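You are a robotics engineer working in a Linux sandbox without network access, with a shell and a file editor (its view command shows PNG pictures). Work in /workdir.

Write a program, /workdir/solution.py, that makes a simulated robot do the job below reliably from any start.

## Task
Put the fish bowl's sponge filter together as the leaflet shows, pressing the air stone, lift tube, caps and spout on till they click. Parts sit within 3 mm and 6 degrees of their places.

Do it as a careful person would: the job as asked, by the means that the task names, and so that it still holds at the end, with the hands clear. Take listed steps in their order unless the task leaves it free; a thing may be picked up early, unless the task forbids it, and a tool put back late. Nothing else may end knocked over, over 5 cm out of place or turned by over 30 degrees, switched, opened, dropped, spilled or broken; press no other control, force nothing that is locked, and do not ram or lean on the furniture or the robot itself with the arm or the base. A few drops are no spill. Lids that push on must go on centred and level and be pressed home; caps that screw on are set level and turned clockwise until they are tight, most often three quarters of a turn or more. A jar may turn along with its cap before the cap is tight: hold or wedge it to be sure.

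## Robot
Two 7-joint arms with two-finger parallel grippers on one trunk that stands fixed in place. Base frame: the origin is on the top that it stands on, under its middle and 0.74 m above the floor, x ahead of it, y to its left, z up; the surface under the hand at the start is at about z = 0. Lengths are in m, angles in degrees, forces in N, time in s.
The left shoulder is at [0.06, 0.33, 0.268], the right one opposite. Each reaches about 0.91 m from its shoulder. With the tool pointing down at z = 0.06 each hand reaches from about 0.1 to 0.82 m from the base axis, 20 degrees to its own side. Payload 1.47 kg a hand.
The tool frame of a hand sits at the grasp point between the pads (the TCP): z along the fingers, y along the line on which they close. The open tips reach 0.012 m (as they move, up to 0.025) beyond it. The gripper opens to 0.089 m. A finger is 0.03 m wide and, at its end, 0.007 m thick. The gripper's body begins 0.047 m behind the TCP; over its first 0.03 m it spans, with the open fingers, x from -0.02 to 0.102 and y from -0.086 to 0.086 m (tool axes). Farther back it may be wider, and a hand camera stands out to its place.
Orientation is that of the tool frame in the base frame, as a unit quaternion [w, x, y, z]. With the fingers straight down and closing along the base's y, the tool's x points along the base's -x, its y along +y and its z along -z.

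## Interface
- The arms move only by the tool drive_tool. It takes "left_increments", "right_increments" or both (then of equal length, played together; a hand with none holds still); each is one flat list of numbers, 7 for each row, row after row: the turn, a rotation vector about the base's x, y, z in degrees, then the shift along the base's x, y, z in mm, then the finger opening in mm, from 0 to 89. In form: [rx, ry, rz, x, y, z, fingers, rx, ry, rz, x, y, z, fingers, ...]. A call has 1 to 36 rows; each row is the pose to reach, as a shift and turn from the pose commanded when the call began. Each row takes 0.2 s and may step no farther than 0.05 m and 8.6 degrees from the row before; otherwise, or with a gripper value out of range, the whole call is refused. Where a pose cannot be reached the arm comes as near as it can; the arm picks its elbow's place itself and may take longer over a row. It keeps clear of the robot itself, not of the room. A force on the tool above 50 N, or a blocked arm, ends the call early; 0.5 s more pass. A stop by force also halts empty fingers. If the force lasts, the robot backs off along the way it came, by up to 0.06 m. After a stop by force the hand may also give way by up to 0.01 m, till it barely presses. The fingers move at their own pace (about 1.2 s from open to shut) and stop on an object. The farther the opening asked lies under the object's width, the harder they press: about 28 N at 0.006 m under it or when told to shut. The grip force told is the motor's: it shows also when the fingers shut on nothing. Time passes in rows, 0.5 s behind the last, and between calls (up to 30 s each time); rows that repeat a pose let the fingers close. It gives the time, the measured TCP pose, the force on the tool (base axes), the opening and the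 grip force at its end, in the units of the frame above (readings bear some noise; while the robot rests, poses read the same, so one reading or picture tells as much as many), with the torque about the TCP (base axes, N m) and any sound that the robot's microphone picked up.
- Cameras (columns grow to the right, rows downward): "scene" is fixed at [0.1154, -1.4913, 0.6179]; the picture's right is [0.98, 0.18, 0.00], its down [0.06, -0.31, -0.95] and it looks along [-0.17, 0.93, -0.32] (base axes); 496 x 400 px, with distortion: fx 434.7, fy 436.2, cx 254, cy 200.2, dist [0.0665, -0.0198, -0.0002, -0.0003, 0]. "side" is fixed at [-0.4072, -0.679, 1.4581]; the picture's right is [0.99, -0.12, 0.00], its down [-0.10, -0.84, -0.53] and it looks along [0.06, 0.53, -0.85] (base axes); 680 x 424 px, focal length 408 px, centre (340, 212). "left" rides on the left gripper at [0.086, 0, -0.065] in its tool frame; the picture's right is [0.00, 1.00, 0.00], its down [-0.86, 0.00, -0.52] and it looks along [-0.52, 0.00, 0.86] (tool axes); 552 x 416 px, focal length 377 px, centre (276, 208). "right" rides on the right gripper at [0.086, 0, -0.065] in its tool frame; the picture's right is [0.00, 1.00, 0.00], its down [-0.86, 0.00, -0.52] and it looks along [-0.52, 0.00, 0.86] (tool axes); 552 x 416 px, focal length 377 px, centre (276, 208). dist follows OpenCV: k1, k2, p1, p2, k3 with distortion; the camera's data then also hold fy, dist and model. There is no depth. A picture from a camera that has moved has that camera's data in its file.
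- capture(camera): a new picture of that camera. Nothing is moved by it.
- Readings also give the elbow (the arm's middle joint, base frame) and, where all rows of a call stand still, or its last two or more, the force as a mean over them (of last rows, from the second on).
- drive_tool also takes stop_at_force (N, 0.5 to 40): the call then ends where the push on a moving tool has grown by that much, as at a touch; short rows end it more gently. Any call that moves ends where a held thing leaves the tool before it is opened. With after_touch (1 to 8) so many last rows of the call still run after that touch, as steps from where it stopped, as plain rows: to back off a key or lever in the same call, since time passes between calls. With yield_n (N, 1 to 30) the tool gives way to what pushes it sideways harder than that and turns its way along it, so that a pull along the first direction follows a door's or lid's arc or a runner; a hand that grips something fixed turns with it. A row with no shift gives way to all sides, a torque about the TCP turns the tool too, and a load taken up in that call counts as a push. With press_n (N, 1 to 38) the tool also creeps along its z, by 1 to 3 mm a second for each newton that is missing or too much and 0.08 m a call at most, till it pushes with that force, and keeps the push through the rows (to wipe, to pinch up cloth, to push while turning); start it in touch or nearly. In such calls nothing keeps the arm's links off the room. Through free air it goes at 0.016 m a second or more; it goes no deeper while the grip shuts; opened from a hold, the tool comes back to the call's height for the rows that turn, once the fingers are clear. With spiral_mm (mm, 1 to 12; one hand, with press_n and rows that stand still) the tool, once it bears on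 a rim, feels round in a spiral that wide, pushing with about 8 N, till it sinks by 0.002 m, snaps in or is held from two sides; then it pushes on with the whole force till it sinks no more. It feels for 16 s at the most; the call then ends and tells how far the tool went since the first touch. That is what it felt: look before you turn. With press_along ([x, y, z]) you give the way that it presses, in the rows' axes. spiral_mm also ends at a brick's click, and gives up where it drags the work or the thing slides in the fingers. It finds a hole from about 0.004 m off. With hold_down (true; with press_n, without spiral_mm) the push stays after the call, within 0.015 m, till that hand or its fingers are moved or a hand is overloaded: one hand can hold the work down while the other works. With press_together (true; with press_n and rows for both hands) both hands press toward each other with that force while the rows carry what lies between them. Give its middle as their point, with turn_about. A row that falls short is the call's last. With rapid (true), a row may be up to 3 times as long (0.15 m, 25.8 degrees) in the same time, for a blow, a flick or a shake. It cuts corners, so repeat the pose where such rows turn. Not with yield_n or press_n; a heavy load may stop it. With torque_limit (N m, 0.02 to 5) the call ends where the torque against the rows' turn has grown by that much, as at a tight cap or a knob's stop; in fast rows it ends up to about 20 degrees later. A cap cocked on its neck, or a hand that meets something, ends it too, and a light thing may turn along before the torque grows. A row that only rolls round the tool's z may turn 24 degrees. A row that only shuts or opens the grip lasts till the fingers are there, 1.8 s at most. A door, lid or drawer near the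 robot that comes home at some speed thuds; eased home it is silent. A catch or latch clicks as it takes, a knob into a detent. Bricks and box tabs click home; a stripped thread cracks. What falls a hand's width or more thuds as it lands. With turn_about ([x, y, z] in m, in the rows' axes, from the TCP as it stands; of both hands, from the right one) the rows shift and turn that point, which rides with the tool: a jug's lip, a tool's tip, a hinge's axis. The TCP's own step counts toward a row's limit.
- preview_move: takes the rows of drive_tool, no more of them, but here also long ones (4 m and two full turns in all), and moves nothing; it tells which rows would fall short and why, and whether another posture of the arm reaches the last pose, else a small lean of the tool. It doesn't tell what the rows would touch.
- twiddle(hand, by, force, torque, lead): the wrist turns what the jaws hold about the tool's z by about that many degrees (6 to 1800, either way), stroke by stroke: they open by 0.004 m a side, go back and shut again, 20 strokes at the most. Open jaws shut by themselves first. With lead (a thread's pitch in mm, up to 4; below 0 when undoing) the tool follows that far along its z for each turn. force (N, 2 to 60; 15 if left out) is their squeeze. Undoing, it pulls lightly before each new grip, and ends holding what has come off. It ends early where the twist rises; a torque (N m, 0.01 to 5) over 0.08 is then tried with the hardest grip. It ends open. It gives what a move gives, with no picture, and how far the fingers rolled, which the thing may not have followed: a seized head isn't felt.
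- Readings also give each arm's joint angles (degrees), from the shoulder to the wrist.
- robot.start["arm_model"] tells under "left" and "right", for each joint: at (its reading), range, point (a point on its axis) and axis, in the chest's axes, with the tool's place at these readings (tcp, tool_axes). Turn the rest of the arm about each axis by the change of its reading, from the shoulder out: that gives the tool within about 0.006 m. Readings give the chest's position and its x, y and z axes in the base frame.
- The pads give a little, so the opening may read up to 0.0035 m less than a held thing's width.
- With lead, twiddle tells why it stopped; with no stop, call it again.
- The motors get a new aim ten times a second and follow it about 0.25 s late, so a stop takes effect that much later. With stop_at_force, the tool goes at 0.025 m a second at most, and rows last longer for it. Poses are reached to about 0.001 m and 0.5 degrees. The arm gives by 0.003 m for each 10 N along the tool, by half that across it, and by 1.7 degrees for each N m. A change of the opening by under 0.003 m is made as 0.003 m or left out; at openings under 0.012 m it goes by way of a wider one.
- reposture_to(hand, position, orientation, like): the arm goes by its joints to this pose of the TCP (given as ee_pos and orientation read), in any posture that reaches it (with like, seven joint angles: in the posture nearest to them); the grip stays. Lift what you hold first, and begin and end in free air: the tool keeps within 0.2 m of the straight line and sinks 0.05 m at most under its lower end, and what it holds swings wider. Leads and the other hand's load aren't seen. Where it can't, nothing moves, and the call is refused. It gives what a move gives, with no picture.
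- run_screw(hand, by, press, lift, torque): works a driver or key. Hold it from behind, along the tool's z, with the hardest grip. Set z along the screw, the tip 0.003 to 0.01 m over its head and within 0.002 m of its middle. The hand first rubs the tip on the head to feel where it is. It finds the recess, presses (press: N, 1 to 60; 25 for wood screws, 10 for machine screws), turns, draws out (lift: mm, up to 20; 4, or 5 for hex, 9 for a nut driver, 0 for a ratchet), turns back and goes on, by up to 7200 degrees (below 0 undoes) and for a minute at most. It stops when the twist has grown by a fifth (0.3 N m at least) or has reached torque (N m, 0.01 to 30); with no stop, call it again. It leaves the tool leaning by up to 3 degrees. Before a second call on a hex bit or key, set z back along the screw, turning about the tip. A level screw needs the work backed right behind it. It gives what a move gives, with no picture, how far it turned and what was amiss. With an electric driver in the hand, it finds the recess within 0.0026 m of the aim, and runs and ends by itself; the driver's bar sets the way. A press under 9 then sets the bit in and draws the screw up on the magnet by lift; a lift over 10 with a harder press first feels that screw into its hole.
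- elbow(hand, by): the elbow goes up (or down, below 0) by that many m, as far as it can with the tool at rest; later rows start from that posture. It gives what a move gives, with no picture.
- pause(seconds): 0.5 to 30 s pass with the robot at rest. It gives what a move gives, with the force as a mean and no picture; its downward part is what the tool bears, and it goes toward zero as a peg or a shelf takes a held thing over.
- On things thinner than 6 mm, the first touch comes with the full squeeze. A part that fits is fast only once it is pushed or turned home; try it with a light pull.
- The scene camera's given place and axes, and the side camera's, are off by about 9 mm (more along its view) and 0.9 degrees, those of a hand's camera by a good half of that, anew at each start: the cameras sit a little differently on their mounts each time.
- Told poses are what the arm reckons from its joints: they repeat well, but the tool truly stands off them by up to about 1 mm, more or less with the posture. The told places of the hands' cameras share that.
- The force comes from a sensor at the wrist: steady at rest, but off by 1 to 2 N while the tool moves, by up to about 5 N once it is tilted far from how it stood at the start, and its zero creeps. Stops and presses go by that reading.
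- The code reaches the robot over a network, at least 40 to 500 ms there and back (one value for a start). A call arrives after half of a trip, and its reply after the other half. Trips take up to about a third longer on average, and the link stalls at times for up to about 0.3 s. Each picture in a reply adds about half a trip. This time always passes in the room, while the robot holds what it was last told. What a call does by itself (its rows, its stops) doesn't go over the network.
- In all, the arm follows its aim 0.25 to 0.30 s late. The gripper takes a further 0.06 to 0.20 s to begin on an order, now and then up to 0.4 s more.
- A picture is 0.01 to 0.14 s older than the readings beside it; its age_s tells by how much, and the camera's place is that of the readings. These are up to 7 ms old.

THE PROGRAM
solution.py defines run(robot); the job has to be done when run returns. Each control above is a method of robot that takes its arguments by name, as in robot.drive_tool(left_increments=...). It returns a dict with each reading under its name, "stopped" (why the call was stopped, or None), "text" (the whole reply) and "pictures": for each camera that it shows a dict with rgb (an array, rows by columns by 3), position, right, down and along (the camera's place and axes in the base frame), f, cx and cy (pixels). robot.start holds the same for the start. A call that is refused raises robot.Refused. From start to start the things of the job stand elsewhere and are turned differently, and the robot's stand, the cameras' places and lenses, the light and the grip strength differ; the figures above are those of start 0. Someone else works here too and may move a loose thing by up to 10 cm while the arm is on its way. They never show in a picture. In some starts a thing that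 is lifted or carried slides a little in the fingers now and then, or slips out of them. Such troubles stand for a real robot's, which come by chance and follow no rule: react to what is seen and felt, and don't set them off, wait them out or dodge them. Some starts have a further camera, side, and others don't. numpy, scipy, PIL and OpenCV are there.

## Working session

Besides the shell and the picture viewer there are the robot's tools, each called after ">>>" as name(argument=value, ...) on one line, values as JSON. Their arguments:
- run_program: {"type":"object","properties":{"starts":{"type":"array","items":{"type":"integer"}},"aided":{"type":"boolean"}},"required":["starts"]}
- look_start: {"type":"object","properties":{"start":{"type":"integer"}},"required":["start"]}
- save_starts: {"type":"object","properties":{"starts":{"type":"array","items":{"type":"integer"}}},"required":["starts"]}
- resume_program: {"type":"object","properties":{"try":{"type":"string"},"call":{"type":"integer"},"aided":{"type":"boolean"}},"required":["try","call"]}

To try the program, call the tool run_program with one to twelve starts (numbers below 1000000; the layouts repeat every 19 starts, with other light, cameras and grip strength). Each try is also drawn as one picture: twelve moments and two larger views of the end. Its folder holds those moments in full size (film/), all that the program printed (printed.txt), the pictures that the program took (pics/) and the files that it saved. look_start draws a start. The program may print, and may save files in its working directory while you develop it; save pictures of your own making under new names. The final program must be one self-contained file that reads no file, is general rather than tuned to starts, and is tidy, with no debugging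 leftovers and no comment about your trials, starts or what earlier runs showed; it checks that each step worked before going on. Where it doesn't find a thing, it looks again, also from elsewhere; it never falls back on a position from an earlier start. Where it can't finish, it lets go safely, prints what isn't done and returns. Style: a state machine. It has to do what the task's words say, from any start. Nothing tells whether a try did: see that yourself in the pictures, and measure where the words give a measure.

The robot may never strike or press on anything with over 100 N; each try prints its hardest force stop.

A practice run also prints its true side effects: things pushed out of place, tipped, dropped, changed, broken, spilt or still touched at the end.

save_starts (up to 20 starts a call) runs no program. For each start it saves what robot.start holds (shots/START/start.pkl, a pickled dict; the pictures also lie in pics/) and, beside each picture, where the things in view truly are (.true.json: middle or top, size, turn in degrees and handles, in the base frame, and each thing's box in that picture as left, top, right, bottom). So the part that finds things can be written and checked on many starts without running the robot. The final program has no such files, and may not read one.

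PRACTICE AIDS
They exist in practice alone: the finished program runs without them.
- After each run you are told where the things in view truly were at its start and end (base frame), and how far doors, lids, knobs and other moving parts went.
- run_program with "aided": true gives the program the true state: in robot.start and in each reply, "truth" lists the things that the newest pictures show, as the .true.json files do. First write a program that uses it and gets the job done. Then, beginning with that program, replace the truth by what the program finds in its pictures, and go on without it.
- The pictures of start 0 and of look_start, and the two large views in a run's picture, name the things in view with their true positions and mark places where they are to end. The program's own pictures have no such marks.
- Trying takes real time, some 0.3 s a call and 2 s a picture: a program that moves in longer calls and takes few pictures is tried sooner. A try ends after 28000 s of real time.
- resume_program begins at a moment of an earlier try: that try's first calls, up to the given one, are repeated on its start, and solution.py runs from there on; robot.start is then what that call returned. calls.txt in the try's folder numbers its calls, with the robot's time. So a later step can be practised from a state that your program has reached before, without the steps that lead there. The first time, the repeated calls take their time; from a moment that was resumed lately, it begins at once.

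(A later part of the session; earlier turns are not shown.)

```bash
cd /workdir; cat src/p3_bench.py src/p4_plan.py
```

```text
# ---------------------------------------------------------------- the workplace

COARSE_RADII = (8, 5, 3, 2)
NEAR_RADII = (14, 9, 5, 3, 2, 2)
FINE_RADII = (5, 3, 2, 2)
WIDE_RADII = (45, 45, 32, 22, 14, 14, 9, 5, 3, 2, 2)


class Bench:
    """What is known of the workplace and of the things on it."""

    def __init__(self, hands):
        self.posts = [Thing(MAST, Pose())] + [Thing(ARM_BASE, Pose(level(hand.chain.shoulder))) for hand in hands]
        self.board = Thing(BOARD, Pose([0.31, 0, 0]))
        self.leaflets, self.neighbours, self.holders = [], [], []
        self.mat = self.ground = self.foot = None
        self.loose, self.fitted = [], []
        self.sorted_out = False
        self.let_downs = []

    def things(self, but=None):
        """All that can hide a part from a camera."""
        return [thing for thing in self.surroundings + self.assembly if thing is not None and thing is not but]

    def relief(self, but=None):
        return Relief(self.things(but) + self.neighbours, self.ground.heights)

    def airspace(self):
        """The relief for ways through the air, with room for what is not known or may have been moved."""
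        unknown = 0.22 if self.ground is None else 0.05 if self.sorted_out else 0.115
        return Relief(self.things() + self.neighbours, np.full(Relief.SHAPE, unknown, np.float32))

    @property
    def assembly(self):
        return [self.foot] + self.fitted

    @property
    def surroundings(self):
        return self.posts + self.leaflets + self.holders + self.loose

    def find_furniture(self, views):
        """Finds the board, the leaflet behind it and the neighbouring kit's mat beside it."""
        hand = views[0].hand
        hand.tint = views[len(views) // 2].board_tint(self.board)
        bare = plan_view(views, "board", BOARD_TOP)
        contrast = box_sum(bare, 0.22, 0.52) - 0.9 * box_sum(bare, 0.25, 0.55)
        board = Thing(BOARD, Pose(peaks(contrast, 0.1, -1, 1)[0]))
        if fit([board], views, [], spread_of([0.02, 0.02, 0], [0, 0, 5]), NEAR_RADII) < 0.25:
            raise Trouble("the work board is not to be seen")
        self.board = board
        mat = Thing(MAT, board.pose @ Pose([0, self.mat_edge(views), 0]))
        leaflet = Thing(LEAFLET, self.leaflet_edge(views))
        self.mat, self.ground = mat, Relief([board, mat])
        self.neighbours = [Thing(OTHER_KIT, mat.pose)]
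        self.leaflets = [leaflet, Thing(OTHER_LEAFLET, mat.pose @ Pose([0.125, 0.02, 0]))]

    def mat_edge(self, views):
        """How far left of the board's middle the mat begins."""
        sides = np.arange(0.26, 0.45, 0.001)
        grid = np.array([[[x, y, BOARD_TOP] for x in np.linspace(-0.09, 0.09, 40)] for y in sides])
        share = plan_view(views, "mat", BOARD_TOP)[Relief.cells(self.board.pose @ grid)].mean(1)
        return sides[np.argmax(share > 0.4)] if share.max() > 0.4 else sides[-1]

    def leaflet_edge(self, views):
        """The pose of the leaflet's lower edge: the longest step from dark to bright behind the board."""
        light = plan_view(views, None, 0.0)
        step = np.clip(np.roll(light, -2, 0) - np.roll(light, 2, 0), 0, 0.5) * (np.roll(light, 2, 0) > 0)
        line = np.linspace(-0.21, 0.21, 70)[:, None] * Y
        poses = [self.board.pose @ Pose([x, y, 0], turn(yaw * Z)) for x in np.arange(0.114, 0.2, 0.002)
                 for y in np.arange(-0.12, 0.12, 0.006) for yaw in np.arange(-6, 6.1, 0.75)]
        edges = np.array([pose @ line for pose in poses])
        sharp = np.clip(np.roll(light, -1, 0) - np.roll(light, 1, 0), 0, 0.8)
        return poses[int((step + 0.2 * sharp)[Relief.cells(edges)].sum(1).argmax())]

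    def follow_board(self, views):
        """Makes the ground agree with close views, for parts that lie by the board's edge."""
        board = Thing(BOARD, self.board.pose)
        fit([board], views, self.things(), spread_of([0.0015, 0.0015, 0], [0, 0, 0.15]), FINE_RADII)
        self.ground = Relief([board, self.mat])

    def in_area(self, place):
        return 0.04 < place[0] < 0.65 and -0.46 < place[1] < self.mat.pose.p[1] + 0.13

    def candidates(self, kind, views, standing=False):
        """Things of a kind that the views show and that are not known yet, the likeliest first."""
        others = self.things()
        hiding = [thing for thing in others if thing.kind.colour != "board"]
        if standing:
            chart = np.mean([plan_view(views, kind.colour, z, hiding) for z in (0.04, 0.06, 0.08, 0.1)], axis=0)
            places = peaks(box_sum(chart, 0.012, 0.012), 0.025, 0.45, 5)
        else:
            chart = plan_view(views, kind.colour, BOARD_TOP + min(kind.radius, kind.length / 2), hiding)
            chart = box_sum(chart, 1.3 * kind.radius, 1.3 * kind.radius)
            places = blob_middles(chart, 0.3 * kind.radius * kind.length) + peaks(chart, 1.8 * kind.radius, 0.55, 8)
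        found, tried = [], []
        for place in filter(self.in_area, places):
            if all(norm(place - other) > 0.5 * kind.radius for other in tried) and len(tried) < 12:
                tried.append(place)
                thing, worth = locate(kind, place, views, others, self.ground, COARSE_RADII, tries=2)
                doubts = sum(other.kind is kind and norm(other.middle - thing.middle) < 0.015
                             for other in self.let_downs)
                found.append((thing, worth - 0.1 * doubts))
        return sorted(found, key=lambda result: -result[1])

    def is_vacant(self, thing):
        return all(norm(level(thing.middle - other.middle)) > 0.8 * max(thing.kind.radius, other.kind.radius)
                   for other in self.loose + self.fitted)

    def find_foot(self, views):
        known, self.foot = self.foot, None
        found = self.candidates(FOOT, views)
        if not found or found[0][1] < 0.45:
            self.foot = known
            raise Trouble("the filter's foot is not to be seen")
        self.foot = found[0][0]

    def find_loose(self, views, wanted):
        """Adds the loose parts that the views show, up to the numbers that are wanted of each kind."""
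        for kinds, standing in ((TUBES, True), ((COARSE,), False), ((FINE,), False),
                                (TUBES, False), ((SPOUT,), False), ((CAP,), False), ((STONE,), False)):
            found = [result for kind in kinds if self.count(kind) < wanted.count(kind)
                     for result in self.candidates(kind, views, standing)]
            for thing, worth in sorted(found, key=lambda result: -result[1]):
                if worth > 0.36 and self.count(thing.kind) < wanted.count(thing.kind) and self.is_vacant(thing):
                    self.loose.append(thing)

    def face_inlet(self, views):
        """Turns the foot's frame so that its x points along the air inlet."""
        darkness = []
        for side in (1, -1):
            point = self.foot.pose @ [side * 0.04, 0, 0.012]
            facing = [view for view in views if side * (view.camera.p - point) @ self.foot.pose.R[:, 0] > -0.03]
            darkness.append(np.mean([pick(view.share("dark"), view.project(point)[None, None]).item()
                                     for view in facing] or [0.5]))
        if darkness[1] > darkness[0] + 0.3:
            self.foot.pose = self.foot.pose.turned(180 * Z, self.foot.pose.p)

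    def refit_assembly(self, views, hiding=(), shifts=(Pose(),)):
        """Follows the foot, with all that is on it, from guesses at its move. Tells whether it is found."""
        best, found = 0.0, []
        for shift, (reach, turns, radii) in itertools.product(shifts, ((0.004, 3, NEAR_RADII), (0.02, 15, WIDE_RADII))):
            moved = [Thing(thing.kind, shift @ thing.pose) for thing in self.assembly]
            support = fit(moved, views, self.surroundings + list(hiding),
                          spread_of([reach, reach, 0.001], [0, 0, turns]), radii)
            if support > best:
                best, found = support, moved
            if best > 0.7:
                break
        if best < 0.45:
            return False
        for thing, new in zip(self.assembly, found):
            thing.pose = new.pose
        return True

    def find_assembly(self, views):
        """Finds the foot with all that is on it, also after it has been moved."""
        if self.refit_assembly(views):
            return
        centre = level(self.foot.pose.p)
        places = peaks(box_sum(plan_view(views, "dark", 0.025), 0.06, 0.08), 0.03, 0.3, 12)
        shifts = [Pose(place - centre).turned(yaw * Z, place) for place in places
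                  if norm(place - centre) < 0.15 for yaw in (0, -20, 20, -40, 40, -60, 60)]
        if not self.refit_assembly(views, shifts=shifts):
            raise Trouble("the filter is not to be seen")

    def settle(self, thing):
        """Takes out the little tilt and height that a fit leaves on a thing which rests on the ground."""
        axis = thing.pose.axis
        for rest in (Z, -Z) + (unit(level(axis)),) * (thing.kind is not STRAINER):
            if angle(axis, rest) < 7:
                thing.pose = thing.pose.turned(swing(axis, rest), thing.middle)
        gap = self.ground.gap(thing.corners)
        if abs(gap) < 0.0035:
            thing.pose = thing.pose.shifted(-gap * Z)

    def free_spots(self, relief):
        """Places on the bare board with the most room round them."""
        def room(taken):
            return cv2.distanceTransform((~taken).astype(np.uint8), cv2.DIST_L2, 3) * Relief.CELL
        bare = (Relief([self.board]).heights > 0) & (relief.heights < BOARD_TOP + MM)
        chart = np.minimum(room(~bare), 0.04) + 0.2 * np.minimum(room(relief.heights > 0.05), 0.1)
        return peaks(chart * (room(~bare) > 0.022), 0.07, 0, 5)

    def count(self, kind):
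        return sum(thing.kind is kind for thing in self.loose)

    def note_holders(self):
        """The lift tube stands on a peg and the strainers stand in a rack; both stay as obstacles."""
        standing = [thing for thing in self.loose if thing.kind in TUBES and thing.pose.axis[2] > 0.9]
        self.holders = [Thing(PEG, Pose(level(thing.middle) + BOARD_TOP * Z)) for thing in standing
                        if thing.kind is LIFT]
        strainers = [level(thing.middle) for thing in standing if thing.kind is STRAINER]
        if len(strainers) == 2:
            self.holders.append(Thing(RACK, Pose(np.mean(strainers, axis=0) + BOARD_TOP * Z,
                                                 turn(heading(strainers[1] - strainers[0]) * Z))))


# ---------------------------------------------------------------- planning

RELEASE = 0.009


@dataclass
class Grasp:
    """A way to take a part: the tool's pose, and the part as it then lies in the tool's frame."""
    tool: Pose
    held: Thing
    width: float
    opening: float
    cost: float


@dataclass
class Goal:
    """A pose to bring a part to, how far it may fall to get there, and the cost of what has to follow."""
    pose: Pose
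    fall: float = 0.0
    onward: float = 0.0
    seat: Seat = None


@dataclass
class Plan:
    hand: Hand = None
    grasp: Grasp = None
    goal: Goal = None
    fall: float = 0.0
    cost: float = 14.0


def lean(tool):
    return angle(tool.axis, -Z)


def way_out(tool):
    """The direction nearest to straight up in which the pads slide off a part."""
    return unit(Z - tool.R[:, 1] * tool.R[2, 1])


def is_hidden(target, eye, things):
    for thing in things:
        back = thing.pose.inverse()
        for solid in thing.kind.solids:
            enter, leave = solid.crossing(back @ eye, back.R @ (target - eye))
            if 0 < enter < min(leave, 0.95):
                return True
    return False


def purchases(part):
    """Where the pads can bear on a part. Each is a frame for the part and, in that frame, the direction
    of closing, the width, the line of touch midway between the pads and the point on it to aim at."""
    kind, pose = part.kind, part.pose
    line = np.arange(0.0005, kind.length, MM)[:, None] * Z
    aim = (kind.length - kind.bite / 2) * Z
    if kind is SPOUT:
        off = (NOZZLE_LENGTH - kind.radius) / 2 * X
        on_nozzle = line[np.abs(line[:, 2] - NOZZLE_HEIGHT) < NOZZLE_RADIUS] + off
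        for side in (-1, 1):
            yield pose, side * Y, 2 * kind.radius, line, aim
            yield pose, side * X, NOZZLE_LENGTH + kind.radius, on_nozzle, NOZZLE_HEIGHT * Z + off
        return
    across = unit(np.cross(Z, pose.axis)) if 1 < part.tilt < 179 else Y
    across = unit(across - pose.axis * (across @ pose.axis))
    pose = Pose(pose.p, np.c_[np.cross(across, pose.axis), across, pose.axis])
    for spin in range(0, 360, 15):
        yield pose @ Pose(axes=turn(spin * Z)), Y, 2 * kind.radius, line, aim
    if kind is STONE:
        for side in (-1, 1):
            yield pose, side * Z, kind.length, kind.middle + np.arange(-3, 3.1)[:, None] * MM * Y, kind.middle


def lean_cost(degrees):
    return 0.012 * degrees + 0.3 * (degrees / 45) ** 2


def approaches(part, slope):
    """Each purchase with each direction that the fingers can come from, the most upright first."""
    found = []
    for pose, closing, width, line, aim in purchases(part):
        unusual = 1.5 * (closing[1] == 0)
        closing = pose.R @ closing
        if abs(closing[2]) > slope:
            continue
        straight = pose.R[:, 0] if abs(closing @ pose.axis) > 0.9 else -pose.axis
        for degrees in range(-180, 180, 5 if 60 < part.tilt < 120 else 10):
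            along = turn(degrees * closing) @ straight
            if angle(along, -Z) < 57:
                axes = np.c_[np.cross(closing, along), closing, along]
                found.append((unusual + lean_cost(angle(along, -Z)), pose, axes, width, pose @ line, pose @ aim))
    return sorted(found, key=lambda entry: entry[0])


class Planner:
    """Weighs ways to grip a part and to bring it to its seat, or to where it can be gripped better."""

    def __init__(self, bench, hands, active, part=None, shunned=()):
        self.bench, self.hands, self.active, self.part, self.shunned = bench, hands, active, part, shunned
        self.relief = bench.relief(but=part)
        self.efforts = {}

    def effort(self, hand, tool, rise=0.05):
        """How awkward it is for an arm to come down to a pose."""
        key = (hand.name, rise, *(tool.p / 0.004).round(), *tool.R.ravel().round(2))
        if key not in self.efforts:
            self.efforts[key] = max(self.posture(hand, tool.shifted(up * Z)) for up in {0, rise})
        return self.efforts[key]

    def posture(self, hand, tool):
        joints = hand.chain.solve(tool)
        if joints is None or hand.chain.forearm_gap(joints, self.relief) < 0:
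            return np.inf
        outposts = (tool @ np.array([[0, 0, 0], [0.1, 0, -0.08], [0, 0, -0.2]]))[:, :2]
        nearness = [max(0, (0.15 if post.kind is MAST else 0.18)
                        - np.linalg.norm(outposts - post.pose.p[:2], axis=1).min()) for post in self.bench.posts]
        return hand.chain.strain(joints) + sum(nearness) / 0.015

    def shortfall(self, tool, opening):
        """How far the hand would have to rise from a pose to be clear of everything."""
        width = round(opening / MM)
        return max(0.0, 0.0007 - self.relief.gap(tool @ finger_skin(width), 0.002),
                   0.003 - self.relief.gap(tool @ bulk_skin(width), 0.004))

    def crowding(self, tool, opening):
        """A cost for coming close to things."""
        width = round(opening / MM)
        fingers = self.relief.gaps(tool @ finger_skin(width), (0.004, 0.006, 0.012))
        bulk = self.relief.gaps(tool @ bulk_skin(width), (0.008, 0.014, 0.026))
        return float(np.less(fingers, 0) @ [1.0, 0.5, 0.25] + np.less(bulk, [0.0025, 0.005, 0.008]) @ [0.8, 0.3, 0.15])

    def grasp(self, kind, pose, axes, width, line, aim):
        """The best place for the pads on a line of touch, coming from one direction; None if there is none."""
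        tip = tip_reach(width)
        spots = np.array([(x, 0, tip - depth) for x in np.arange(-12, 12.1, 2) * MM
                          for depth in np.linspace(0.002, kind.bite / 2, 10)])
        touch = (line - aim) @ axes + spots[:, None]
        aside, beyond = np.abs(touch[..., 0]), touch[..., 2] - tip
        length = ((aside < 0.014) & (beyond < -0.0013) & (aside + beyond < 0.0113)).sum(1) * MM
        wanted = min(kind.bite - 0.001, len(line) * MM)
        costs = 2 * (1 - np.minimum(length / wanted, 1)) + np.abs(spots[:, 0]) / 0.02
        best = None
        for play, tight in ((0.014, 0.0), (0.009, 0.4), (0.005, 1.2)):
            tips = np.vstack([tip_skin(round(opening / MM)) for opening in (width, width + play)])
            gaps = self.relief.gaps(tips @ axes.T + (aim - spots @ axes.T)[:, None], (0.002, 0.004, 0.006))
            totals = np.where((gaps[0] > 0.0008) & (length > 0.0045),
                              costs + tight + 1.0 * (gaps[1] < 0) + 0.5 * (gaps[2] < 0), np.inf)
            k = totals.argmin()
            tool = Pose(aim - axes @ spots[k], axes)
            if np.isfinite(totals[k]) and self.shortfall(tool, width + play) == 0:
                cost = costs[k] + tight + self.crowding(tool, width + play)
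                if best is None or cost < best.cost:
                    best = Grasp(tool, Thing(kind, tool.inverse() @ pose), width, width + play, cost)
                if gaps[2][k] > 0:
                    break
        return best

    def blindness(self, hand, grasp, goal):
        """A cost for a seat that fitted parts hide from the camera while the part hovers over it."""
        if goal.seat is None:
            return 0.0
        hovering = goal.pose.shifted(goal.seat.hover * Z)
        eye = (hovering @ grasp.held.pose.inverse() @ hand.mount).p
        entry = goal.pose.p + goal.seat.depth * Z
        hiding = [thing for thing in self.bench.fitted if norm(level(thing.middle - entry)) > 0.01]
        return 0.8 * sum(is_hidden(point, eye, hiding) for point in (entry, hovering.p))

    def placing(self, hand, grasp, goals, limit):
        """The cheapest of the goals for a part in this grasp, as a plan."""
        best, options = Plan(cost=limit), []
        for goal in goals:
            tool = goal.pose @ grasp.held.pose.inverse()
            if lean(tool) < 47 and abs(tool.R[2, 1]) < 0.3:
                options.append((goal.onward + (1.8 if goal.seat else 1) * lean_cost(lean(tool)), goal, tool))
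        for cost, goal, tool in sorted(options, key=lambda option: option[0]):
            if cost >= best.cost:
                break
            opening = grasp.width + RELEASE
            fall = self.shortfall(tool, opening)
            if fall <= goal.fall:
                tool = tool.shifted(fall * Z)
                cost += fall / 0.012 + self.crowding(tool, opening) + self.blindness(hand, grasp, goal)
                if cost < best.cost:
                    cost += self.effort(hand, tool)
                if cost < best.cost:
                    best = Plan(hand, grasp, goal, fall, cost)
        return best

    def cheapest(self, part, goals, limit=Plan.cost, slope=0.6):
        """The cheapest plan that takes a part to one of the goals."""
        best, least = Plan(cost=limit), min(goal.onward for goal in goals)
        ups = np.array([goal.pose.R[2] for goal in goals])
        for cost, pose, axes, *touch in approaches(part, slope):
            if cost + least > best.cost - 0.1:
                break
            if (ups @ (pose.R.T @ axes[:, 2])).min() > -np.cos(np.radians(47)):
                continue
            grasp = self.grasp(part.kind, pose, axes, *touch)
            if grasp is None:
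                continue
            cost += grasp.cost + 2 * sum(norm(turn_vector(axes @ tool.R.T)) < 20
                                         and norm(tool.p - grasp.tool.p) < 0.02 for tool in self.shunned)
            cost += 0.4 * (part.kind is SPOUT) * (1 - grasp.held.pose.R[0, 0])
            for hand in self.hands:
                spent = cost + 1.2 * (hand is not self.active)
                if spent + least < best.cost:
                    spent += self.effort(hand, grasp.tool)
                if spent + least < best.cost:
                    plan = self.placing(hand, grasp, goals, best.cost - spent)
                    if plan.hand:
                        plan.cost += spent
                        best = plan
        return best

    def seat_goals(self, seat):
        pose = seat.pose(self.bench.foot)
        return [Goal(pose @ Pose(axes=turn(spin * Z)), 0.018 * (seat.kind in SPONGES), seat=seat)
                for spin in (range(0, 360, 15) if seat.kind is not SPOUT else [0])]

    def rest_goals(self, kind, seat=None):
        """Poses on the free board; given the seat, each with the cost of going on from there."""
        lying = [[turn(yaw * Z) @ turn(90 * Y) @ turn(roll * Z)
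                  for roll in ((77.5, -77.5) if kind is SPOUT else (0, 180))] for yaw in range(0, 360, 30)]
        standing = ([[turn(yaw * Z)] for yaw in range(0, 360, 45)] if kind is SPOUT else
                    [[turn(yaw * Z) for yaw in range(0, 360, 15)]] * kind.stands)
        goals = []
        for spot, group in itertools.product(self.bench.free_spots(self.relief), standing + lying):
            things = [resting(kind, axes, spot, self.bench.ground) for axes in group]
            if self.relief.gap(things[0].pose @ kind_skin(kind), 0.004) < -0.001:
                continue
            onward = 1.5 * (things[0].tilt > 45)
            if seat:
                onward += min(8.0, self.cheapest(things[0], self.seat_goals(seat), 8.0, 0.25).cost)
            goals += [Goal(thing.pose, 0.008, onward) for thing in things]
        return goals

    def plan(self, seat, lay_anew=False):
        """Straight to the seat if that goes well, else by way of a free spot."""
        direct = Plan() if lay_anew else self.cheapest(self.part, self.seat_goals(seat))
        if direct.cost > (3.5 if self.part.tilt < 45 else 5.5):
            goals = self.rest_goals(seat.kind, seat)
            staged = self.cheapest(self.part, goals, direct.cost - 1.5 if direct.hand else 25) if goals else Plan()
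            if staged.hand:
                return staged
        if direct.hand is None:
            raise Trouble(f"no grip on the {seat.kind.name} is found")
        return direct

    def viewpoints(self, hand, target, bearings, slants, distances):
        """Poses from which a hand's camera sees a place, each with its cost and bearing, the cheapest first."""
        airspace, found = self.bench.airspace(), []
        hiding = [thing for thing in self.bench.things(self.part) if norm(thing.middle - target) > 0.02]
        for bearing in bearings:
            for (k, distance), (j, slant) in itertools.product(enumerate(distances), enumerate(slants)):
                tool = hand.view_pose(target, distance, bearing, slant)
                eye = (tool @ hand.mount).p
                if airspace.gap(tool @ hand.skin(hand.OPEN), 0.012) > 0.002 and not is_hidden(target, eye, hiding):
                    found.append((0.5 * (k + j) + self.effort(hand, tool, 0), bearing, tool))
                    if found[-1][0] < 0.5 * (k + j + 1):
                        break
        return sorted((entry for entry in found if entry[0] < 5), key=lambda entry: entry[0])
```

```bash
cd /workdir; head -300 src/p5_job.py
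```

```text
# ---------------------------------------------------------------- the job

class State(Enum):
    SURVEY = auto()
    CALIBRATE = auto()
    SORT_OUT = auto()
    CHOOSE = auto()
    SEARCH = auto()
    INSPECT = auto()
    PLAN = auto()
    PICK = auto()
    SET_DOWN = auto()
    ALIGN = auto()
    THREAD = auto()
    TRUE_UP = auto()
    PRESS = auto()
    CHECK = auto()
    PUSH = auto()
    REVIEW = auto()
    RECOVER = auto()
    GIVE_UP = auto()
    DONE = auto()


class Job:
    """The state machine: each state is the method of its name, which returns the next state."""
    MOST_SETBACKS = 25
    MOST_STEPS = 400
    HARDEST_PUSH = 46.0
    TRIES = [(0, 0), (1, 0), (-1, 0), (0.5, 0.9), (-0.5, -0.9), (0.5, -0.9), (-0.5, 0.9), (2, 0), (-2, 0)]

    def __init__(self, robot):
        self.rig = Rig(robot)
        self.hands = [Hand(self.rig, "right"), Hand(self.rig, "left")]
        self.hand = self.hands[1]
        self.bench = Bench(self.hands)
        self.seats = leaflet_steps()
        self.overview = []
        self.seat = self.part = self.course = self.target = self.unloaded = None
        self.shunned = []
        self.lay_anew = self.clicked = False
        self.setbacks = self.searches = self.tries = self.pushes = self.lays = self.clicks = 0

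    def run(self, state=State.SURVEY):
        for step in itertools.count():
            if state is State.DONE:
                return
            if self.setbacks > self.MOST_SETBACKS or step > self.MOST_STEPS:
                state = State.GIVE_UP
            try:
                state = getattr(self, state.name.lower())()
            except Exception as trouble:
                print(f"{state.name.lower()}: {trouble}")
                self.setbacks += 1
                state = State.RECOVER

    # ---- helpers

    def planner(self):
        return Planner(self.bench, self.hands, self.hand, self.part, self.shunned)

    def use(self, hand):
        """Lets one arm work; the other waits at its side."""
        if hand is not self.hand:
            self.hand.travel(self.hand.parking, self.bench.airspace())
            self.hand = hand

    def go(self, tool):
        self.hand.travel(tool, self.bench.airspace())

    def glance(self, tool):
        if self.hand.load is None:
            self.hand.opening = Hand.OPEN
        self.go(tool)
        return self.hand.look()

    def glance_from(self, target, bearing, slants, distances, leeway=50):
        """A picture of a place from about this bearing, in a list that is empty if there is no such view."""
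        bearings = bearing + np.linspace(-leeway, leeway, 5)
        options = self.planner().viewpoints(self.hand, target, bearings, slants, distances)
        if not options:
            return []
        return [self.glance(min(options, key=lambda option: option[0] + abs(option[1] - bearing) / 40)[2])]

    def look_round(self, target, distances=(0.19, 0.23, 0.28), slants=(31, 18)):
        """Two pictures of a place from well apart, by the arm that has it easier."""
        planner, pairs = self.planner(), []
        for hand in [self.hand] + [hand for hand in self.hands if hand is not self.hand and not self.hand.load]:
            options = planner.viewpoints(hand, target, range(0, 360, 30), slants, distances)
            facing = lean_and_yaw(hand.pose.R)[1] + 180
            pairs += [(a[0] + b[0] + max(0, 110 - abs(wrap(a[1] - b[1]))) / 25 + 2.5 * (hand is not self.hand)
                       + (abs(wrap(a[1] - facing)) + abs(wrap(a[1] - b[1]))) / 600, hand, a[2], b[2])
                      for a, b in itertools.permutations(options, 2)]
            if pairs and min(pair[0] for pair in pairs) < 2.5:
                break
        if not pairs:
            raise Trouble("no camera gets a view of that place")
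        _, hand, *tools = min(pairs, key=lambda pair: pair[0])
        self.use(hand)
        return [self.glance(tool) for tool in tools]

    def wanted(self):
        return [seat.kind for seat in self.seats if seat.part is None]

    def withdraw(self, distance):
        hand = self.hand
        if not hand.move(hand.pose.shifted(distance * way_out(hand.pose)), 0.008):
            raise Trouble("the hand was stopped as it rose")

    def let_go(self):
        """Opens the fingers and rises off the part, which is returned."""
        hand = self.hand
        part = Thing(hand.load.kind, hand.pose @ hand.load.pose)
        hand.fingers(self.course.grasp.width + RELEASE)
        hand.load = None
        return part

    # ---- finding things

    def survey(self):
        """Pictures of the whole workplace from high up."""
        self.use(self.hands[0])
        self.overview = []
        for camera_y, y in ((-0.2, -0.22), (0.0, 0.02), (0.17, 0.26)):
            target = np.array([0.32 + 0.015 * (self.setbacks % 3), y, 0])
            sway = np.degrees(np.arctan2(y - camera_y, 0.46))
            self.overview.append(self.glance(self.hand.view_pose(target, 0.46, 0, 0).turned(sway * X, target)))
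        if all(hand.calibrated for hand in self.hands):
            return State.SORT_OUT
        self.bench.find_furniture(self.overview)
        self.bench.find_foot(self.overview)
        return State.CALIBRATE

    def calibrate(self):
        """Finds how each camera really sits on its hand, from the foot and the fingers."""
        bench = self.bench
        for hand in [hand for hand in self.hands if not hand.calibrated]:
            self.use(hand)
            top = level(bench.foot.middle) + 0.033 * Z
            views = [view for bearing in (0, 70, 150)
                     for view in self.glance_from(top, -hand.side * bearing, [31], (0.21, 0.25))]
            views += self.glance_from(top, 90 * hand.side, [20], (0.3, 0.33))
            if len(views) < 3:
                raise Trouble("the foot can't be viewed from enough sides")
            if hand.tint is None:
                hand.tint = views[-1].board_tint(bench.board)
            foot = resting(FOOT, turn(heading(bench.foot.pose.R[:, 0]) * Z), bench.foot.middle, bench.ground)
            if fit([foot], views, [], spread_of([0.02, 0.02, 0], [0, 0, 5]), WIDE_RADII, calibrate=True) < 0.55:
                hand.mount = hand.told_mount
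                raise Trouble(f"the {hand.name} camera's pictures don't agree")
            bench.foot, hand.calibrated = foot, True
            bench.face_inlet(views)
        bench.find_furniture(self.overview)
        return State.SORT_OUT

    def sort_out(self):
        """Finds the filter and the parts that are still to be fitted in the overview."""
        bench = self.bench
        bench.loose, self.part = [], None
        if bench.sorted_out:
            bench.find_assembly(self.overview)
        bench.find_loose(self.overview, self.wanted())
        if not bench.sorted_out:
            bench.note_holders()
        bench.sorted_out = True
        return State.CHOOSE

    def choose(self):
        """The leaflet's next step, and a part for it."""
        seat = next((seat for seat in self.seats if seat.part is None), None)
        if seat is None:
            return State.REVIEW
        if seat is not self.seat:
            self.seat, self.shunned, self.lays, self.searches = seat, [], 0, 0
        parts = [thing for thing in self.bench.loose if thing.kind is seat.kind]
        if not parts:
            return State.SEARCH
        place = seat.pose(self.bench.foot).p
        self.part = min(parts, key=lambda part: norm(part.middle - place) + 0.3 * sum(
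            norm(tool.p - part.middle) < 0.05 for tool in self.shunned))
        return State.INSPECT

    def search(self):
        """Looks for a missing part from other sides and from closer by."""
        self.searches += 1
        self.part = None
        if self.searches > 3:
            return State.GIVE_UP
        bench = self.bench
        for x, y in ((0, 0), (0, -0.2), (0, 0.22), (-0.12, 0), (0.1, -0.3), (-0.1, -0.3), (0.1, 0.25)):
            place = level(bench.foot.middle) + [x, y, 0] + 0.03 * toward(120 * self.searches)
            try:
                views = self.look_round(place, (0.32, 0.36), (25, 12))
            except Trouble:
                continue
            bench.find_loose(views, self.wanted())
            if bench.count(self.seat.kind):
                return State.CHOOSE
        return State.SURVEY

    def inspect(self):
        """Measures how the part lies and finds the end that has the socket."""
        bench, part, kind = self.bench, self.part, self.part.kind
        views = self.look_round(part.middle + 0.03 * Z * (kind in TUBES and part.tilt < 45))
        others = bench.things(but=part)
        found, worth = locate(kind, part.middle, views, others, bench.ground, NEAR_RADII, [part])
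        if worth < 0.45:
            bench.let_downs.append(part)
            raise Trouble(f"the {kind.name} is not where it was seen")
        part.pose, self.lay_anew = found.pose, False
        if kind.socket:
            if 60 < part.tilt < 120:
                for side in (-1, 1):
                    views += self.glance_from(part.middle, heading(side * part.pose.axis), (55, 43, 31),
                                              (0.17, 0.2, 0.23), 30)
                fit([part], views[-2:], others, spread_of([0.003, 0.003, 0.001], [3, 3, 15]), NEAR_RADII)
            lower, upper = (0.2 if value is None else value
                            for value in (hollowness(part, views[-2:]), hollowness(part.flipped(), views[-2:])))
            self.lay_anew = kind is STONE and abs(lower - upper) < 0.15 and self.lays < 2
            if upper > lower + 0.15 * (kind is SPOUT):
                part.pose = part.flipped().pose
                fit([part], views[-2:], others, spread_of([0.004, 0.004, 0.001], [3, 3, 10]), NEAR_RADII)
        elif kind in SPONGES and part.tilt > 90:
            part.pose = part.flipped().pose
        bench.follow_board(views)
        bench.settle(part)
        return State.PLAN

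    def plan(self):
        self.course = self.planner().plan(self.seat, self.lay_anew)
        return State.PICK

    # ---- handling

    def pick(self):
        """Hovers over the part, looks again, feels its way down and grips."""
        bench, part, grasp, kind = self.bench, self.part, self.course.grasp, self.part.kind
        self.use(self.course.hand)
        hand, rise = self.hand, 0.03 + kind.bite
        part.pose = grasp.tool @ grasp.held.pose
        self.shunned.append(grasp.tool)
        hand.opening = grasp.opening
        self.go(grasp.tool.shifted(rise * way_out(grasp.tool)))
        view, others, before = hand.look(), bench.things(but=part), part.pose
        turns = 12 * (kind is SPOUT or part.tilt > 45)
        support = fit([part], [view], others, spread_of([0.004, 0.004, 0.0004], [0, 0, turns]), NEAR_RADII)
        if support < 0.3 or Patch(kind, part.middle, [view], others).overlap(part) < 0.45:
            raise Trouble(f"the {kind.name} is no longer under the hand")
        tool = part.pose @ grasp.held.pose.inverse()
        if norm(tool.p - grasp.tool.p) > 0.006 or norm(turn_vector(part.pose.R @ before.R.T)) > 10:
            self.shunned.pop()
            return State.INSPECT
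        out = way_out(tool)
        hand.settle(tool.shifted(rise * out))
        room = bench.ground.gap(tool @ finger_skin(round(grasp.opening / MM)))
        sounding = room < 0.003
        touched = not hand.feel(tool.shifted(-0.004 * sounding * out), 0.012 if sounding else 0.004)
        miss = (hand.pose.p - tool.p) @ out
        if miss > 0.003:
            self.withdraw(rise - miss)
            raise Trouble(f"the fingers met something on their way round the {kind.name}")
        if touched and sounding:
            tool = tool.shifted((miss + min(room, 0.0008)) * out)
            part.pose = part.pose.shifted((miss + room) * out)
        hand.settle(tool)
        hand.fingers(grasp.width - kind.squeeze)
        if hand.width > grasp.width + 0.003 or not (hand.is_propped if kind in SPONGES
                                                    else hand.width > grasp.width - 0.004):
            width = hand.width
            hand.fingers(grasp.opening)
            self.withdraw(rise)
            raise Trouble(f"the grip on the {kind.name} is {width / MM:.0f} mm wide")
        held = hand.pose.inverse() @ part.pose
        hand.load = Thing(kind, Pose(held.p * [1, 0, 1] + grasp.held.pose.p * Y, grasp.held.pose.R))
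        bench.loose.remove(part)
        self.part, self.tries = None, 0
        self.shunned.pop()
        self.withdraw(rise)
        return State.ALIGN if self.course.goal.seat else State.SET_DOWN

    def measure_load(self, view):
        """Finds how the part sits between the fingers now; it may have slid."""
        hand, others, held = self.hand, self.bench.things(), view.carried[0]
        kind, gripped, results = hand.load.kind, held.pose, []
        spins = 6 * (kind is SPOUT) * np.abs(hand.load.pose.axis)
        for slide, pivot, doubt, radii in ((0.0003, 1, 0.0, NEAR_RADII), (0.004, 8, 0.15, WIDE_RADII[2:])):
            held.pose = gripped
            spread = spread_of([0.003, 0.0003, slide], np.maximum([0.5, pivot, 0.5], spins))
            results.append((fit([held], [view], others, spread, radii, frame=view.tool.R) - doubt, held.pose))
        support, pose = max(results, key=lambda result: result[0])
        held.pose = pose if support > 0.35 else gripped
        if not hand.is_propped and Patch(held.kind, held.middle, [view], others).overlap(held) < 0.4:
            hand.load = None
            raise Trouble(f"the {kind.name} is no longer between the fingers")
        hand.load.pose = view.tool.inverse() @ held.pose

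    def set_down(self):
        """Lays or stands the part on a free spot."""
        hand, goal = self.hand, self.course.goal
        self.go((goal.pose @ hand.load.pose.inverse()).shifted(0.06 * Z))
```

```bash
cd /workdir; tail -n +301 src/p5_job.py; cat dev/hooks.py
```

```text
        self.measure_load(hand.look())
        tool = goal.pose @ hand.load.pose.inverse()
        hand.settle(tool.shifted(0.06 * Z))
        unloaded = hand.force
        hand.feel(tool.shifted(-0.004 * Z), 0.012 + self.course.fall)
        hand.relax(unloaded)
        if hand.pose.p[2] > tool.p[2] + self.course.fall + 0.006:
            self.withdraw(0.04)
            raise Trouble("something is on the spot that looked free")
        hand.settle(hand.pose.shifted(0.0005 * Z))
        self.part = self.let_go()
        self.bench.loose.append(self.part)
        self.lays += 1
        self.withdraw(0.05)
        return State.INSPECT

    def measure_seat(self):
        """Measures the held part and its seat in one picture."""
        bench, seat, view = self.bench, self.seat, self.hand.look()
        self.measure_load(view)
        if not bench.refit_assembly([view]):
            raise Trouble("the filter is not where it was")
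        self.target = seat.pose(bench.foot)
        if seat.kind is not SPOUT:
            held = view.carried[0].pose
            self.target.R = turn(swing(held.axis, Z)) @ held.R
        if seat.goes_on is not FOOT:
            tube = next(other.part for other in self.seats if other.kind is seat.goes_on and other.side == seat.side)
            seen = Thing(tube.kind, tube.pose)
            fit([seen], [view], bench.things(but=tube), spread_of(0.0003, [0.6, 0.6, 0]), FINE_RADII)
            self.target = self.target.shifted(level(seen.pose @ (tube.kind.length * Z) - self.target.p))

    def over_seat(self, height, aside=np.zeros(3)):
        """The tool's pose that holds the part this high over its place."""
        return self.target.shifted(height * Z + aside) @ self.hand.load.pose.inverse()

    def way_left(self):
        """How high the held part is over its place."""
        return (self.hand.pose @ self.hand.load.pose.p)[2] - self.target.p[2]

    def back_off(self):
        self.hand.move(self.hand.pose.shifted((self.seat.depth + 0.01 - self.way_left()) * Z), 0.004)
        raise Trouble(f"the {self.seat.kind.name} does not go on")

    def align(self):
        """Holds the part over its seat till a picture shows the two in line."""
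        hand, hover = self.hand, self.seat.hover
        self.target = Pose(self.seat.pose(self.bench.foot).p, self.course.goal.pose.R)
        self.go(self.over_seat(hover))
        for _ in range(3):
            self.measure_seat()
            tool = self.over_seat(hover)
            if norm(tool.p - hand.pose.p) < 0.005 and norm(turn_vector(tool.R @ hand.pose.R.T)) < 4:
                break
            hand.settle(tool, tolerance=0.002)
        return State.THREAD

    def thread(self):
        """Gets the part started on its seat: by light tries round the measured place, else in a spiral."""
        hand, seat = self.hand, self.seat
        if not hand.feel(self.over_seat(seat.depth + 0.004), 0.0, 5):
            hand.move(hand.pose.shifted(0.003 * Z))
        self.unloaded, self.clicks = hand.force, self.rig.clicks()
        frame = turn(heading(hand.pose.R[:, 0]) * Z)
        for offset in self.TRIES:
            hand.settle(self.over_seat(seat.depth + 0.003, frame[:, :2] @ offset * MM), hand.load.pose.p,
                        (0.0004, 0.0004, 0.0015))
            for _ in range(1 + (seat.kind in SPONGES)):
                hand.sink(self.way_left() - seat.depth + 0.006, 0.01, 6)
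            if self.is_threaded():
                break
            hand.move(hand.pose.shifted(0.003 * Z), 0.002)
        else:
            hand.settle(self.over_seat(seat.depth + 0.003), hand.load.pose.p)
            hand.spiral(9)
            hand.relax(self.unloaded)
            if not self.is_threaded():
                self.back_off()
        return State.TRUE_UP if seat.kind is SPOUT and self.rig.clicks() == self.clicks else State.PRESS

    def is_threaded(self):
        return self.way_left() < self.seat.depth - 0.0028 or self.rig.clicks() > self.clicks

    def true_up(self):
        """Turns the spout on its tube till the nozzle points away from the air inlet."""
        hand = self.hand
        hand.relax(self.unloaded)
        for _ in range(2):
            self.measure_seat()
            spout = hand.pose @ hand.load.pose
            error = wrap(heading(self.target.R[:, 0]) - heading(spout.R[:, 0]))
            if abs(error) < 1.5:
                break
            hand.move(hand.pose.turned(error * Z, spout.p))
        return State.PRESS

    def press(self):
        """Leads the part down to its place, presses it till it clicks if it is one that does, and lets go."""
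        hand, kind = self.hand, self.seat.kind
        fall = self.planner().shortfall(self.over_seat(0), self.course.grasp.width + RELEASE) * (kind in SPONGES)
        for attempt in range(3):
            hand.sink(self.way_left() - (fall or -0.003), 0.007, 5)
            if self.way_left() < fall + 0.0035 or self.rig.clicks() > self.clicks:
                break
            if attempt == 1 and kind in TUBES:
                hand.spiral(9)
            hand.relax(self.unloaded)
        if kind.clicks and self.way_left() < 0.006 and self.rig.clicks() == self.clicks:
            hand.press(self.way_left() + 0.005, self.HARDEST_PUSH, self.unloaded)
        hand.relax(self.unloaded)
        self.clicked = self.rig.clicks() > self.clicks
        if not self.clicked and self.way_left() > (self.seat.depth - 0.015 if kind in SPONGES else 0.004):
            self.back_off()
        self.let_go()
        self.pushes = 0
        self.withdraw(0.03 + kind.bite)
        return State.CHECK

    def seated(self, seat, views, others):
        """The part as the views show it at its seat, with how far it stands too high; None if it isn't there."""
        home = seat.pose(self.bench.foot)
        spread = spread_of([0.0005, 0.0005, 0.003], [2, 2, 8 * (seat.kind is SPOUT)])
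        best, found = 0.2, None
        for high in np.arange(0, seat.depth + 0.002, 0.008):
            part = Thing(seat.kind, home.shifted(high * Z))
            support = fit([part], views, others, spread, COARSE_RADII)
            worth = support * Patch(seat.kind, part.middle, views, others).overlap(part) - 0.1 * (high > 0)
            if worth > best:
                best, found = worth, part
            if best > 0.6:
                break
        return found, found.pose.p[2] - home.p[2] if found else 0.0

    def check(self):
        """Looks whether the part sits in its place."""
        bench, seat = self.bench, self.seat
        views = [self.hand.look()]
        bench.refit_assembly(views, [Thing(seat.kind, seat.pose(bench.foot))])
        part, high = self.seated(seat, views, bench.things())
        if part is None or high > 0.002:
            views = self.look_round(seat.pose(bench.foot) @ seat.kind.middle, slants=(45, 31))
            bench.refit_assembly(views, [Thing(seat.kind, seat.pose(bench.foot))])
            part, high = self.seated(seat, views, bench.things())
        if part is None:
            raise Trouble(f"the {seat.kind.name} is not in its place")
        self.part = part
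        if (high > 0.0025 or (seat.kind.clicks and not self.clicked)) and self.pushes < 2:
            return State.PUSH
        part.pose = seat.pose(bench.foot)
        seat.part, self.part = part, None
        bench.fitted.append(part)
        print(f"{seat.kind.name} fitted")
        return State.CHOOSE

    def push(self):
        """Pushes a part that stands on its seat home with the finger tips."""
        hand, part, kind = self.hand, self.part, self.seat.kind
        self.pushes += 1
        opening = 0.02 if kind in SPONGES else 0.0
        top = self.seat.pose(self.bench.foot) @ (kind.length * Z)
        high = part.pose.p[2] + kind.length - top[2]
        self.bench.loose.append(part)
        planner = self.planner()
        tools = [Pose(top + (tip_reach(opening) - 0.001) * Z, tool_axes(yaw)) for yaw in range(0, 360, 15)]
        tool = min(tools, key=lambda tool: planner.shortfall(tool.shifted(0.002 * Z), opening) / 0.001
                   + planner.crowding(tool.shifted(0.002 * Z), opening) + planner.effort(hand, tool))
        hand.opening = opening
        self.go(tool.shifted((high + 0.02) * Z))
        self.bench.loose.remove(part)
        hand.settle(tool.shifted((high + 0.02) * Z))
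        unloaded, clicks = hand.force, self.rig.clicks()
        hand.feel(tool.shifted(-0.002 * Z), high + 0.008)
        hand.press(hand.pose.p[2] - tool.p[2] + (0.004 if kind.clicks else 0.001), self.HARDEST_PUSH if kind.clicks else 10, unloaded)
        hand.relax(unloaded)
        self.clicked |= self.rig.clicks() > clicks
        self.withdraw(0.045)
        hand.fingers(0.05)
        return State.CHECK

    # ---- ending

    def review(self):
        """Looks at the finished filter's top parts, which sit right only if all under them do."""
        bench = self.bench
        views = self.look_round(bench.foot.pose @ (0.08 * Z), (0.24, 0.28), (50, 40, 31))
        bench.refit_assembly(views)
        for seat in self.seats:
            if seat.kind in (CAP, SPOUT) and self.seated(seat, views, bench.things(but=seat.part))[0] is None:
                bench.fitted.remove(seat.part)
                seat.part = None
                raise Trouble(f"the {seat.kind.name} is no longer in its place")
        self.go(self.hand.parking)
        print("the filter is put together")
        return State.DONE

    def plan_to_put_away(self):
        hand, planner = self.hand, self.planner()
        grasp = Grasp(hand.pose, hand.load, self.course.grasp.width, hand.opening, 0.0)
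        course = planner.placing(hand, grasp, planner.rest_goals(hand.load.kind), 30)
        if course.hand is None:
            raise Trouble(f"there is no room to put the {hand.load.kind.name} down")
        self.course = course

    def recover(self):
        """After a setback: tries again with the part in the hand, puts it down, or looks at everything anew."""
        hand, bench = self.hand, self.bench
        self.part = None
        if hand.load is None:
            return State.SURVEY
        self.measure_load(hand.look())
        self.tries += 1
        if self.course.goal.seat and self.tries < 4:
            if not bench.refit_assembly([hand.look()]):
                bench.find_assembly(self.look_round(bench.foot.middle, (0.3, 0.34)))
            return State.ALIGN
        self.plan_to_put_away()
        return State.SET_DOWN

    def give_up(self):
        """Puts down what the hand holds, clears the work and tells what is left to do."""
        hand = self.hand

        def put_away():
            self.plan_to_put_away()
            self.set_down()

        def lower_here():
            hand.sink(hand.pose.p[2], 0.0, 3)
            self.let_go()
            self.withdraw(0.06)

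        for step in (put_away, lower_here, None):
            try:
                if step is None:
                    self.go(hand.parking)
                elif hand.load is not None:
                    step()
            except Exception as trouble:
                print(trouble)
        print("not done:", ", ".join(kind.name for kind in self.wanted()) or "the last check")
        return State.DONE


def run(robot):
    Job(robot).run()


# ================= DEV HOOKS
import os, time, pickle, traceback
_LOG=None; _VIEWS=[]; _N=[0]; _JOB=[None]; _DEPTH=[0]; _TRUTH={}
def dbg(*a):
    print(*a,file=_LOG,flush=True)
def _r(v,k=1): return np.round(np.asarray(v,float),k).tolist()
_look=Hand.look
def look(self):
    v=_look(self); v.number=_N[0]; pickle.dump(dict(n=v.number,hand=self.name,width=self.width,truth=_TRUTH.get('now'),calls=_CALLS[0],state=_JOB[0].state),open('views.pk','ab')); _N[0]+=1; _VIEWS.append(v); return v
Hand.look=look
_call=Rig.call; _CALLS=[0]
def call(self,control,**a):
    o=_call(self,control,**a); _CALLS[0]+=1; job=_JOB[0]
    if control=='capture' and o.get('truth'): _TRUTH['now']=o['truth']
    if control=='drive_tool':
        h=job.hand; opts={k:v for k,v in a.items() if 'increments' not in k}
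        extra=[l for l in o['text'].split('\n') if l and not l.startswith(('time','left_','right_','chest','left j','right j','truth'))]
        if job.state in ('thread','press','true_up','push') or extra or opts or (job.state=='pick' and len(a[h.name+'_increments'])==21):
            rows=a[h.name+'_increments']
            dbg('      #%d n%d d%s'%(_CALLS[0],len(rows)//7,_r(rows[-4:-1])),opts or '','p',_r(h.pose.p/MM),'F',_r(h.force),'w%.1f g%.1f'%(h.width/MM,h.reading('grasp_force')),('tip '+str(_r(h.pose@h.load.pose.p/MM))) if h.load and job.state in('thread','press') else '',o.get('heard') or '',' '.join(extra).replace('the force on the tool changed by as much as was asked; the commanded pose now lies on the row\'s line, as far along as the','FORCE')[:150])
    if control=='preview_move' and 'fall short' in o['text']: dbg('      preview',o['text'][o['text'].find('('):][:140])
    if control=='reposture_to': dbg('      reposture')
    return o
Rig.call=call
_fit=fit
def fit(things,views,*a,**k):
    p0=things[0].pose; m0=things[0].middle; s=_fit(things,views,*a,**k); fr=k.get('frame',np.eye(3))
    if not _DEPTH[0]: dbg('    fit',things[0].kind.name,len(things),'v',[v.number for v in views],'sup %.2f'%s,'d',_r(fr.T@(things[0].middle-m0)/MM),'r',_r(fr.T@turn_vector(things[0].pose.R@p0.R.T)))
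    return s
_locate=locate
def locate(*a,**k):
    _DEPTH[0]+=1
    try: t,w=_locate(*a,**k)
    finally: _DEPTH[0]-=1
    if _JOB[0].state=='inspect': dbg('    locate',t.kind.name,_r(t.middle/MM),'tilt %.0f worth %.2f'%(t.tilt,w))
    return t,w
_hollow=hollowness
def hollowness(*a):
    h=_hollow(*a); dbg('    hollow',h and round(h,2)); return h
_overlap=Patch.overlap
def overlap(self,t):
    o=_overlap(self,t)
    if not _DEPTH[0]: dbg('      overlap %s %.2f'%(t.kind.name,o))
    return o
Patch.overlap=overlap
def _draw(job,state):
    for v in _VIEWS:
        im=np.clip(v.image*(v.hand.tint if v.hand.tint is not None else 1),0,255).astype(np.uint8)[...,::-1].copy(); b=job.bench
        things=[t for t in b.loose+b.assembly+[b.board]+b.leaflets[:1] if t is not None]
        if job.part is not None and job.part not in things: things.append(job.part)
        things+=v.carried
        for t in things:
            if v.shows(v.project(t.corners)).any() or t.kind in(BOARD,LEAFLET):
                for p in v.project(v.outline(t,[o for o in things if o is not t and o.kind is not BOARD])[0]): cv2.circle(im,(int(p[0]*16),int(p[1]*16)),10,(0,0,255),-1,cv2.LINE_AA,4)
        cv2.putText(im,'%d %s'%(v.number,state),(4,16),0,.6,(0,255,255),2); cv2.imwrite('ov/%03d.jpg'%v.number,im,[cv2.IMWRITE_JPEG_QUALITY,92])
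    _VIEWS.clear()
import io, zlib, base64
class _P(pickle.Pickler):
    def persistent_id(s,o):
        if isinstance(o,View): return 'None'
        if isinstance(o,Rig): return 'RIG'
        if isinstance(o,(type,Kind)):
            for k,v in list(globals().items()):
                if v is o and (isinstance(o,Kind) or o.__module__==__name__): return k
class _U(pickle.Unpickler):
    def persistent_load(s,k): return None if k=='None' else s.rig if k=='RIG' else globals()[k]
def _snap(job):
    if job.bench.ground is not None: job.bench.ground.charts={}
    b=io.BytesIO(); _P(b).dump(dict(job.__dict__,overview=[],_n=_N[0],_c=_CALLS[0],_sounds=job.rig.sounds,_readings={k:v for k,v in job.rig.readings.items() if k not in('pictures','truth','text')})); return zlib.compress(b.getvalue())
def restore(blob,robot):
    job=Job.__new__(Job); rig=Rig.__new__(Rig); rig.robot=robot; u=_U(io.BytesIO(zlib.decompress(blob))); u.rig=rig; job.__dict__.update(u.load())
    rig.sounds=job._sounds; rig.readings=job._readings; _N[0]=job._n; _CALLS[0]=job._c; _JOB[0]=job; return job
def _wrap(name):
    f=getattr(Job,name)
    def g(self):
        self.state=name; t0=time.process_time(); dbg('%s  [t %.0f call %d pic %d %s]'%(name.upper(),self.rig.readings['time'],_CALLS[0],_N[0],self.hand.name),self.seat.kind.name if self.seat else '')
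        if name not in('choose','plan'): open('states/%04d_%s.pk'%(_CALLS[0],name),'wb').write(_snap(self))
        try: return f(self)
        except Trouble as e: dbg('  TROUBLE',e); raise
        except Exception: dbg(traceback.format_exc()); raise
        finally:
            if name=='plan' and self.course:
                p=self.course; g=p.grasp; tl=p.goal.pose@g.held.pose.inverse()
                dbg('    plan %s %s cost %.1f g%.1f w%.0f+%.0f lean %.0f/%.0f yaw %.0f/%.0f fall %.0f held %s cpu %.1f'%(p.hand.name,'SEAT' if p.goal.seat else 'rest%s%d'%(_r(p.goal.pose.p[:2],2),angle(p.goal.pose.axis,Z)),p.cost,g.cost,g.width/MM,(g.opening-g.width)/MM,lean(g.tool),lean(tl),lean_and_yaw(g.tool.R)[1],lean_and_yaw(tl.R)[1],p.fall/MM,_r(g.held.middle/MM),time.process_time()-t0))
            if name=='sort_out': dbg('    loose',[(t.kind.name[:6],_r(t.middle[:2],2)) for t in self.bench.loose])
            if name=='align' and self.target is not None and self.hand.load: dbg('    target',_r(self.target.p/MM),'held mid',_r(self.hand.pose@self.hand.load.middle/MM))
            if name in('align','check','inspect','set_down') and self.seat and 'now' in _TRUTH:
                key=self.seat.kind.name.split()[0]; dbg('    truth',[(_r(np.array(t['centre'])/MM,0),t['tilt'],t['yaw']) for t in _TRUTH['now'] if key in t['name'] and (key!='strainer' or 'tube' in t['name'])])
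            _draw(self,name)
            pickle.dump(dict(state=name,calls=_CALLS[0],mounts=[(h.mount.p,h.mount.R,h.tint) for h in self.hands]),open('last.pkl','wb'))
    setattr(Job,name,g)
for _s in State:
    if _s is not State.DONE: _wrap(_s.name.lower())
RESUME=None
def run(robot):
    global _LOG
    _LOG=open('log.txt','w'); os.makedirs('ov',exist_ok=True); os.makedirs('states',exist_ok=True); _N[0]=_CALLS[0]=0
    if RESUME: job=restore(base64.b64decode(RESUME),robot); first=State[job.state.upper()]; job.setbacks=0
    else: job=Job(robot); _JOB[0]=job; job.state=''; first=State.SURVEY
    job.MOST_SETBACKS=int(SETBACKS); job.run(first); dbg('END t %.0f calls %d pics %d setbacks %d cpu %.0f'%(job.rig.readings['time'],_CALLS[0],_N[0],job.setbacks,time.process_time()))
```

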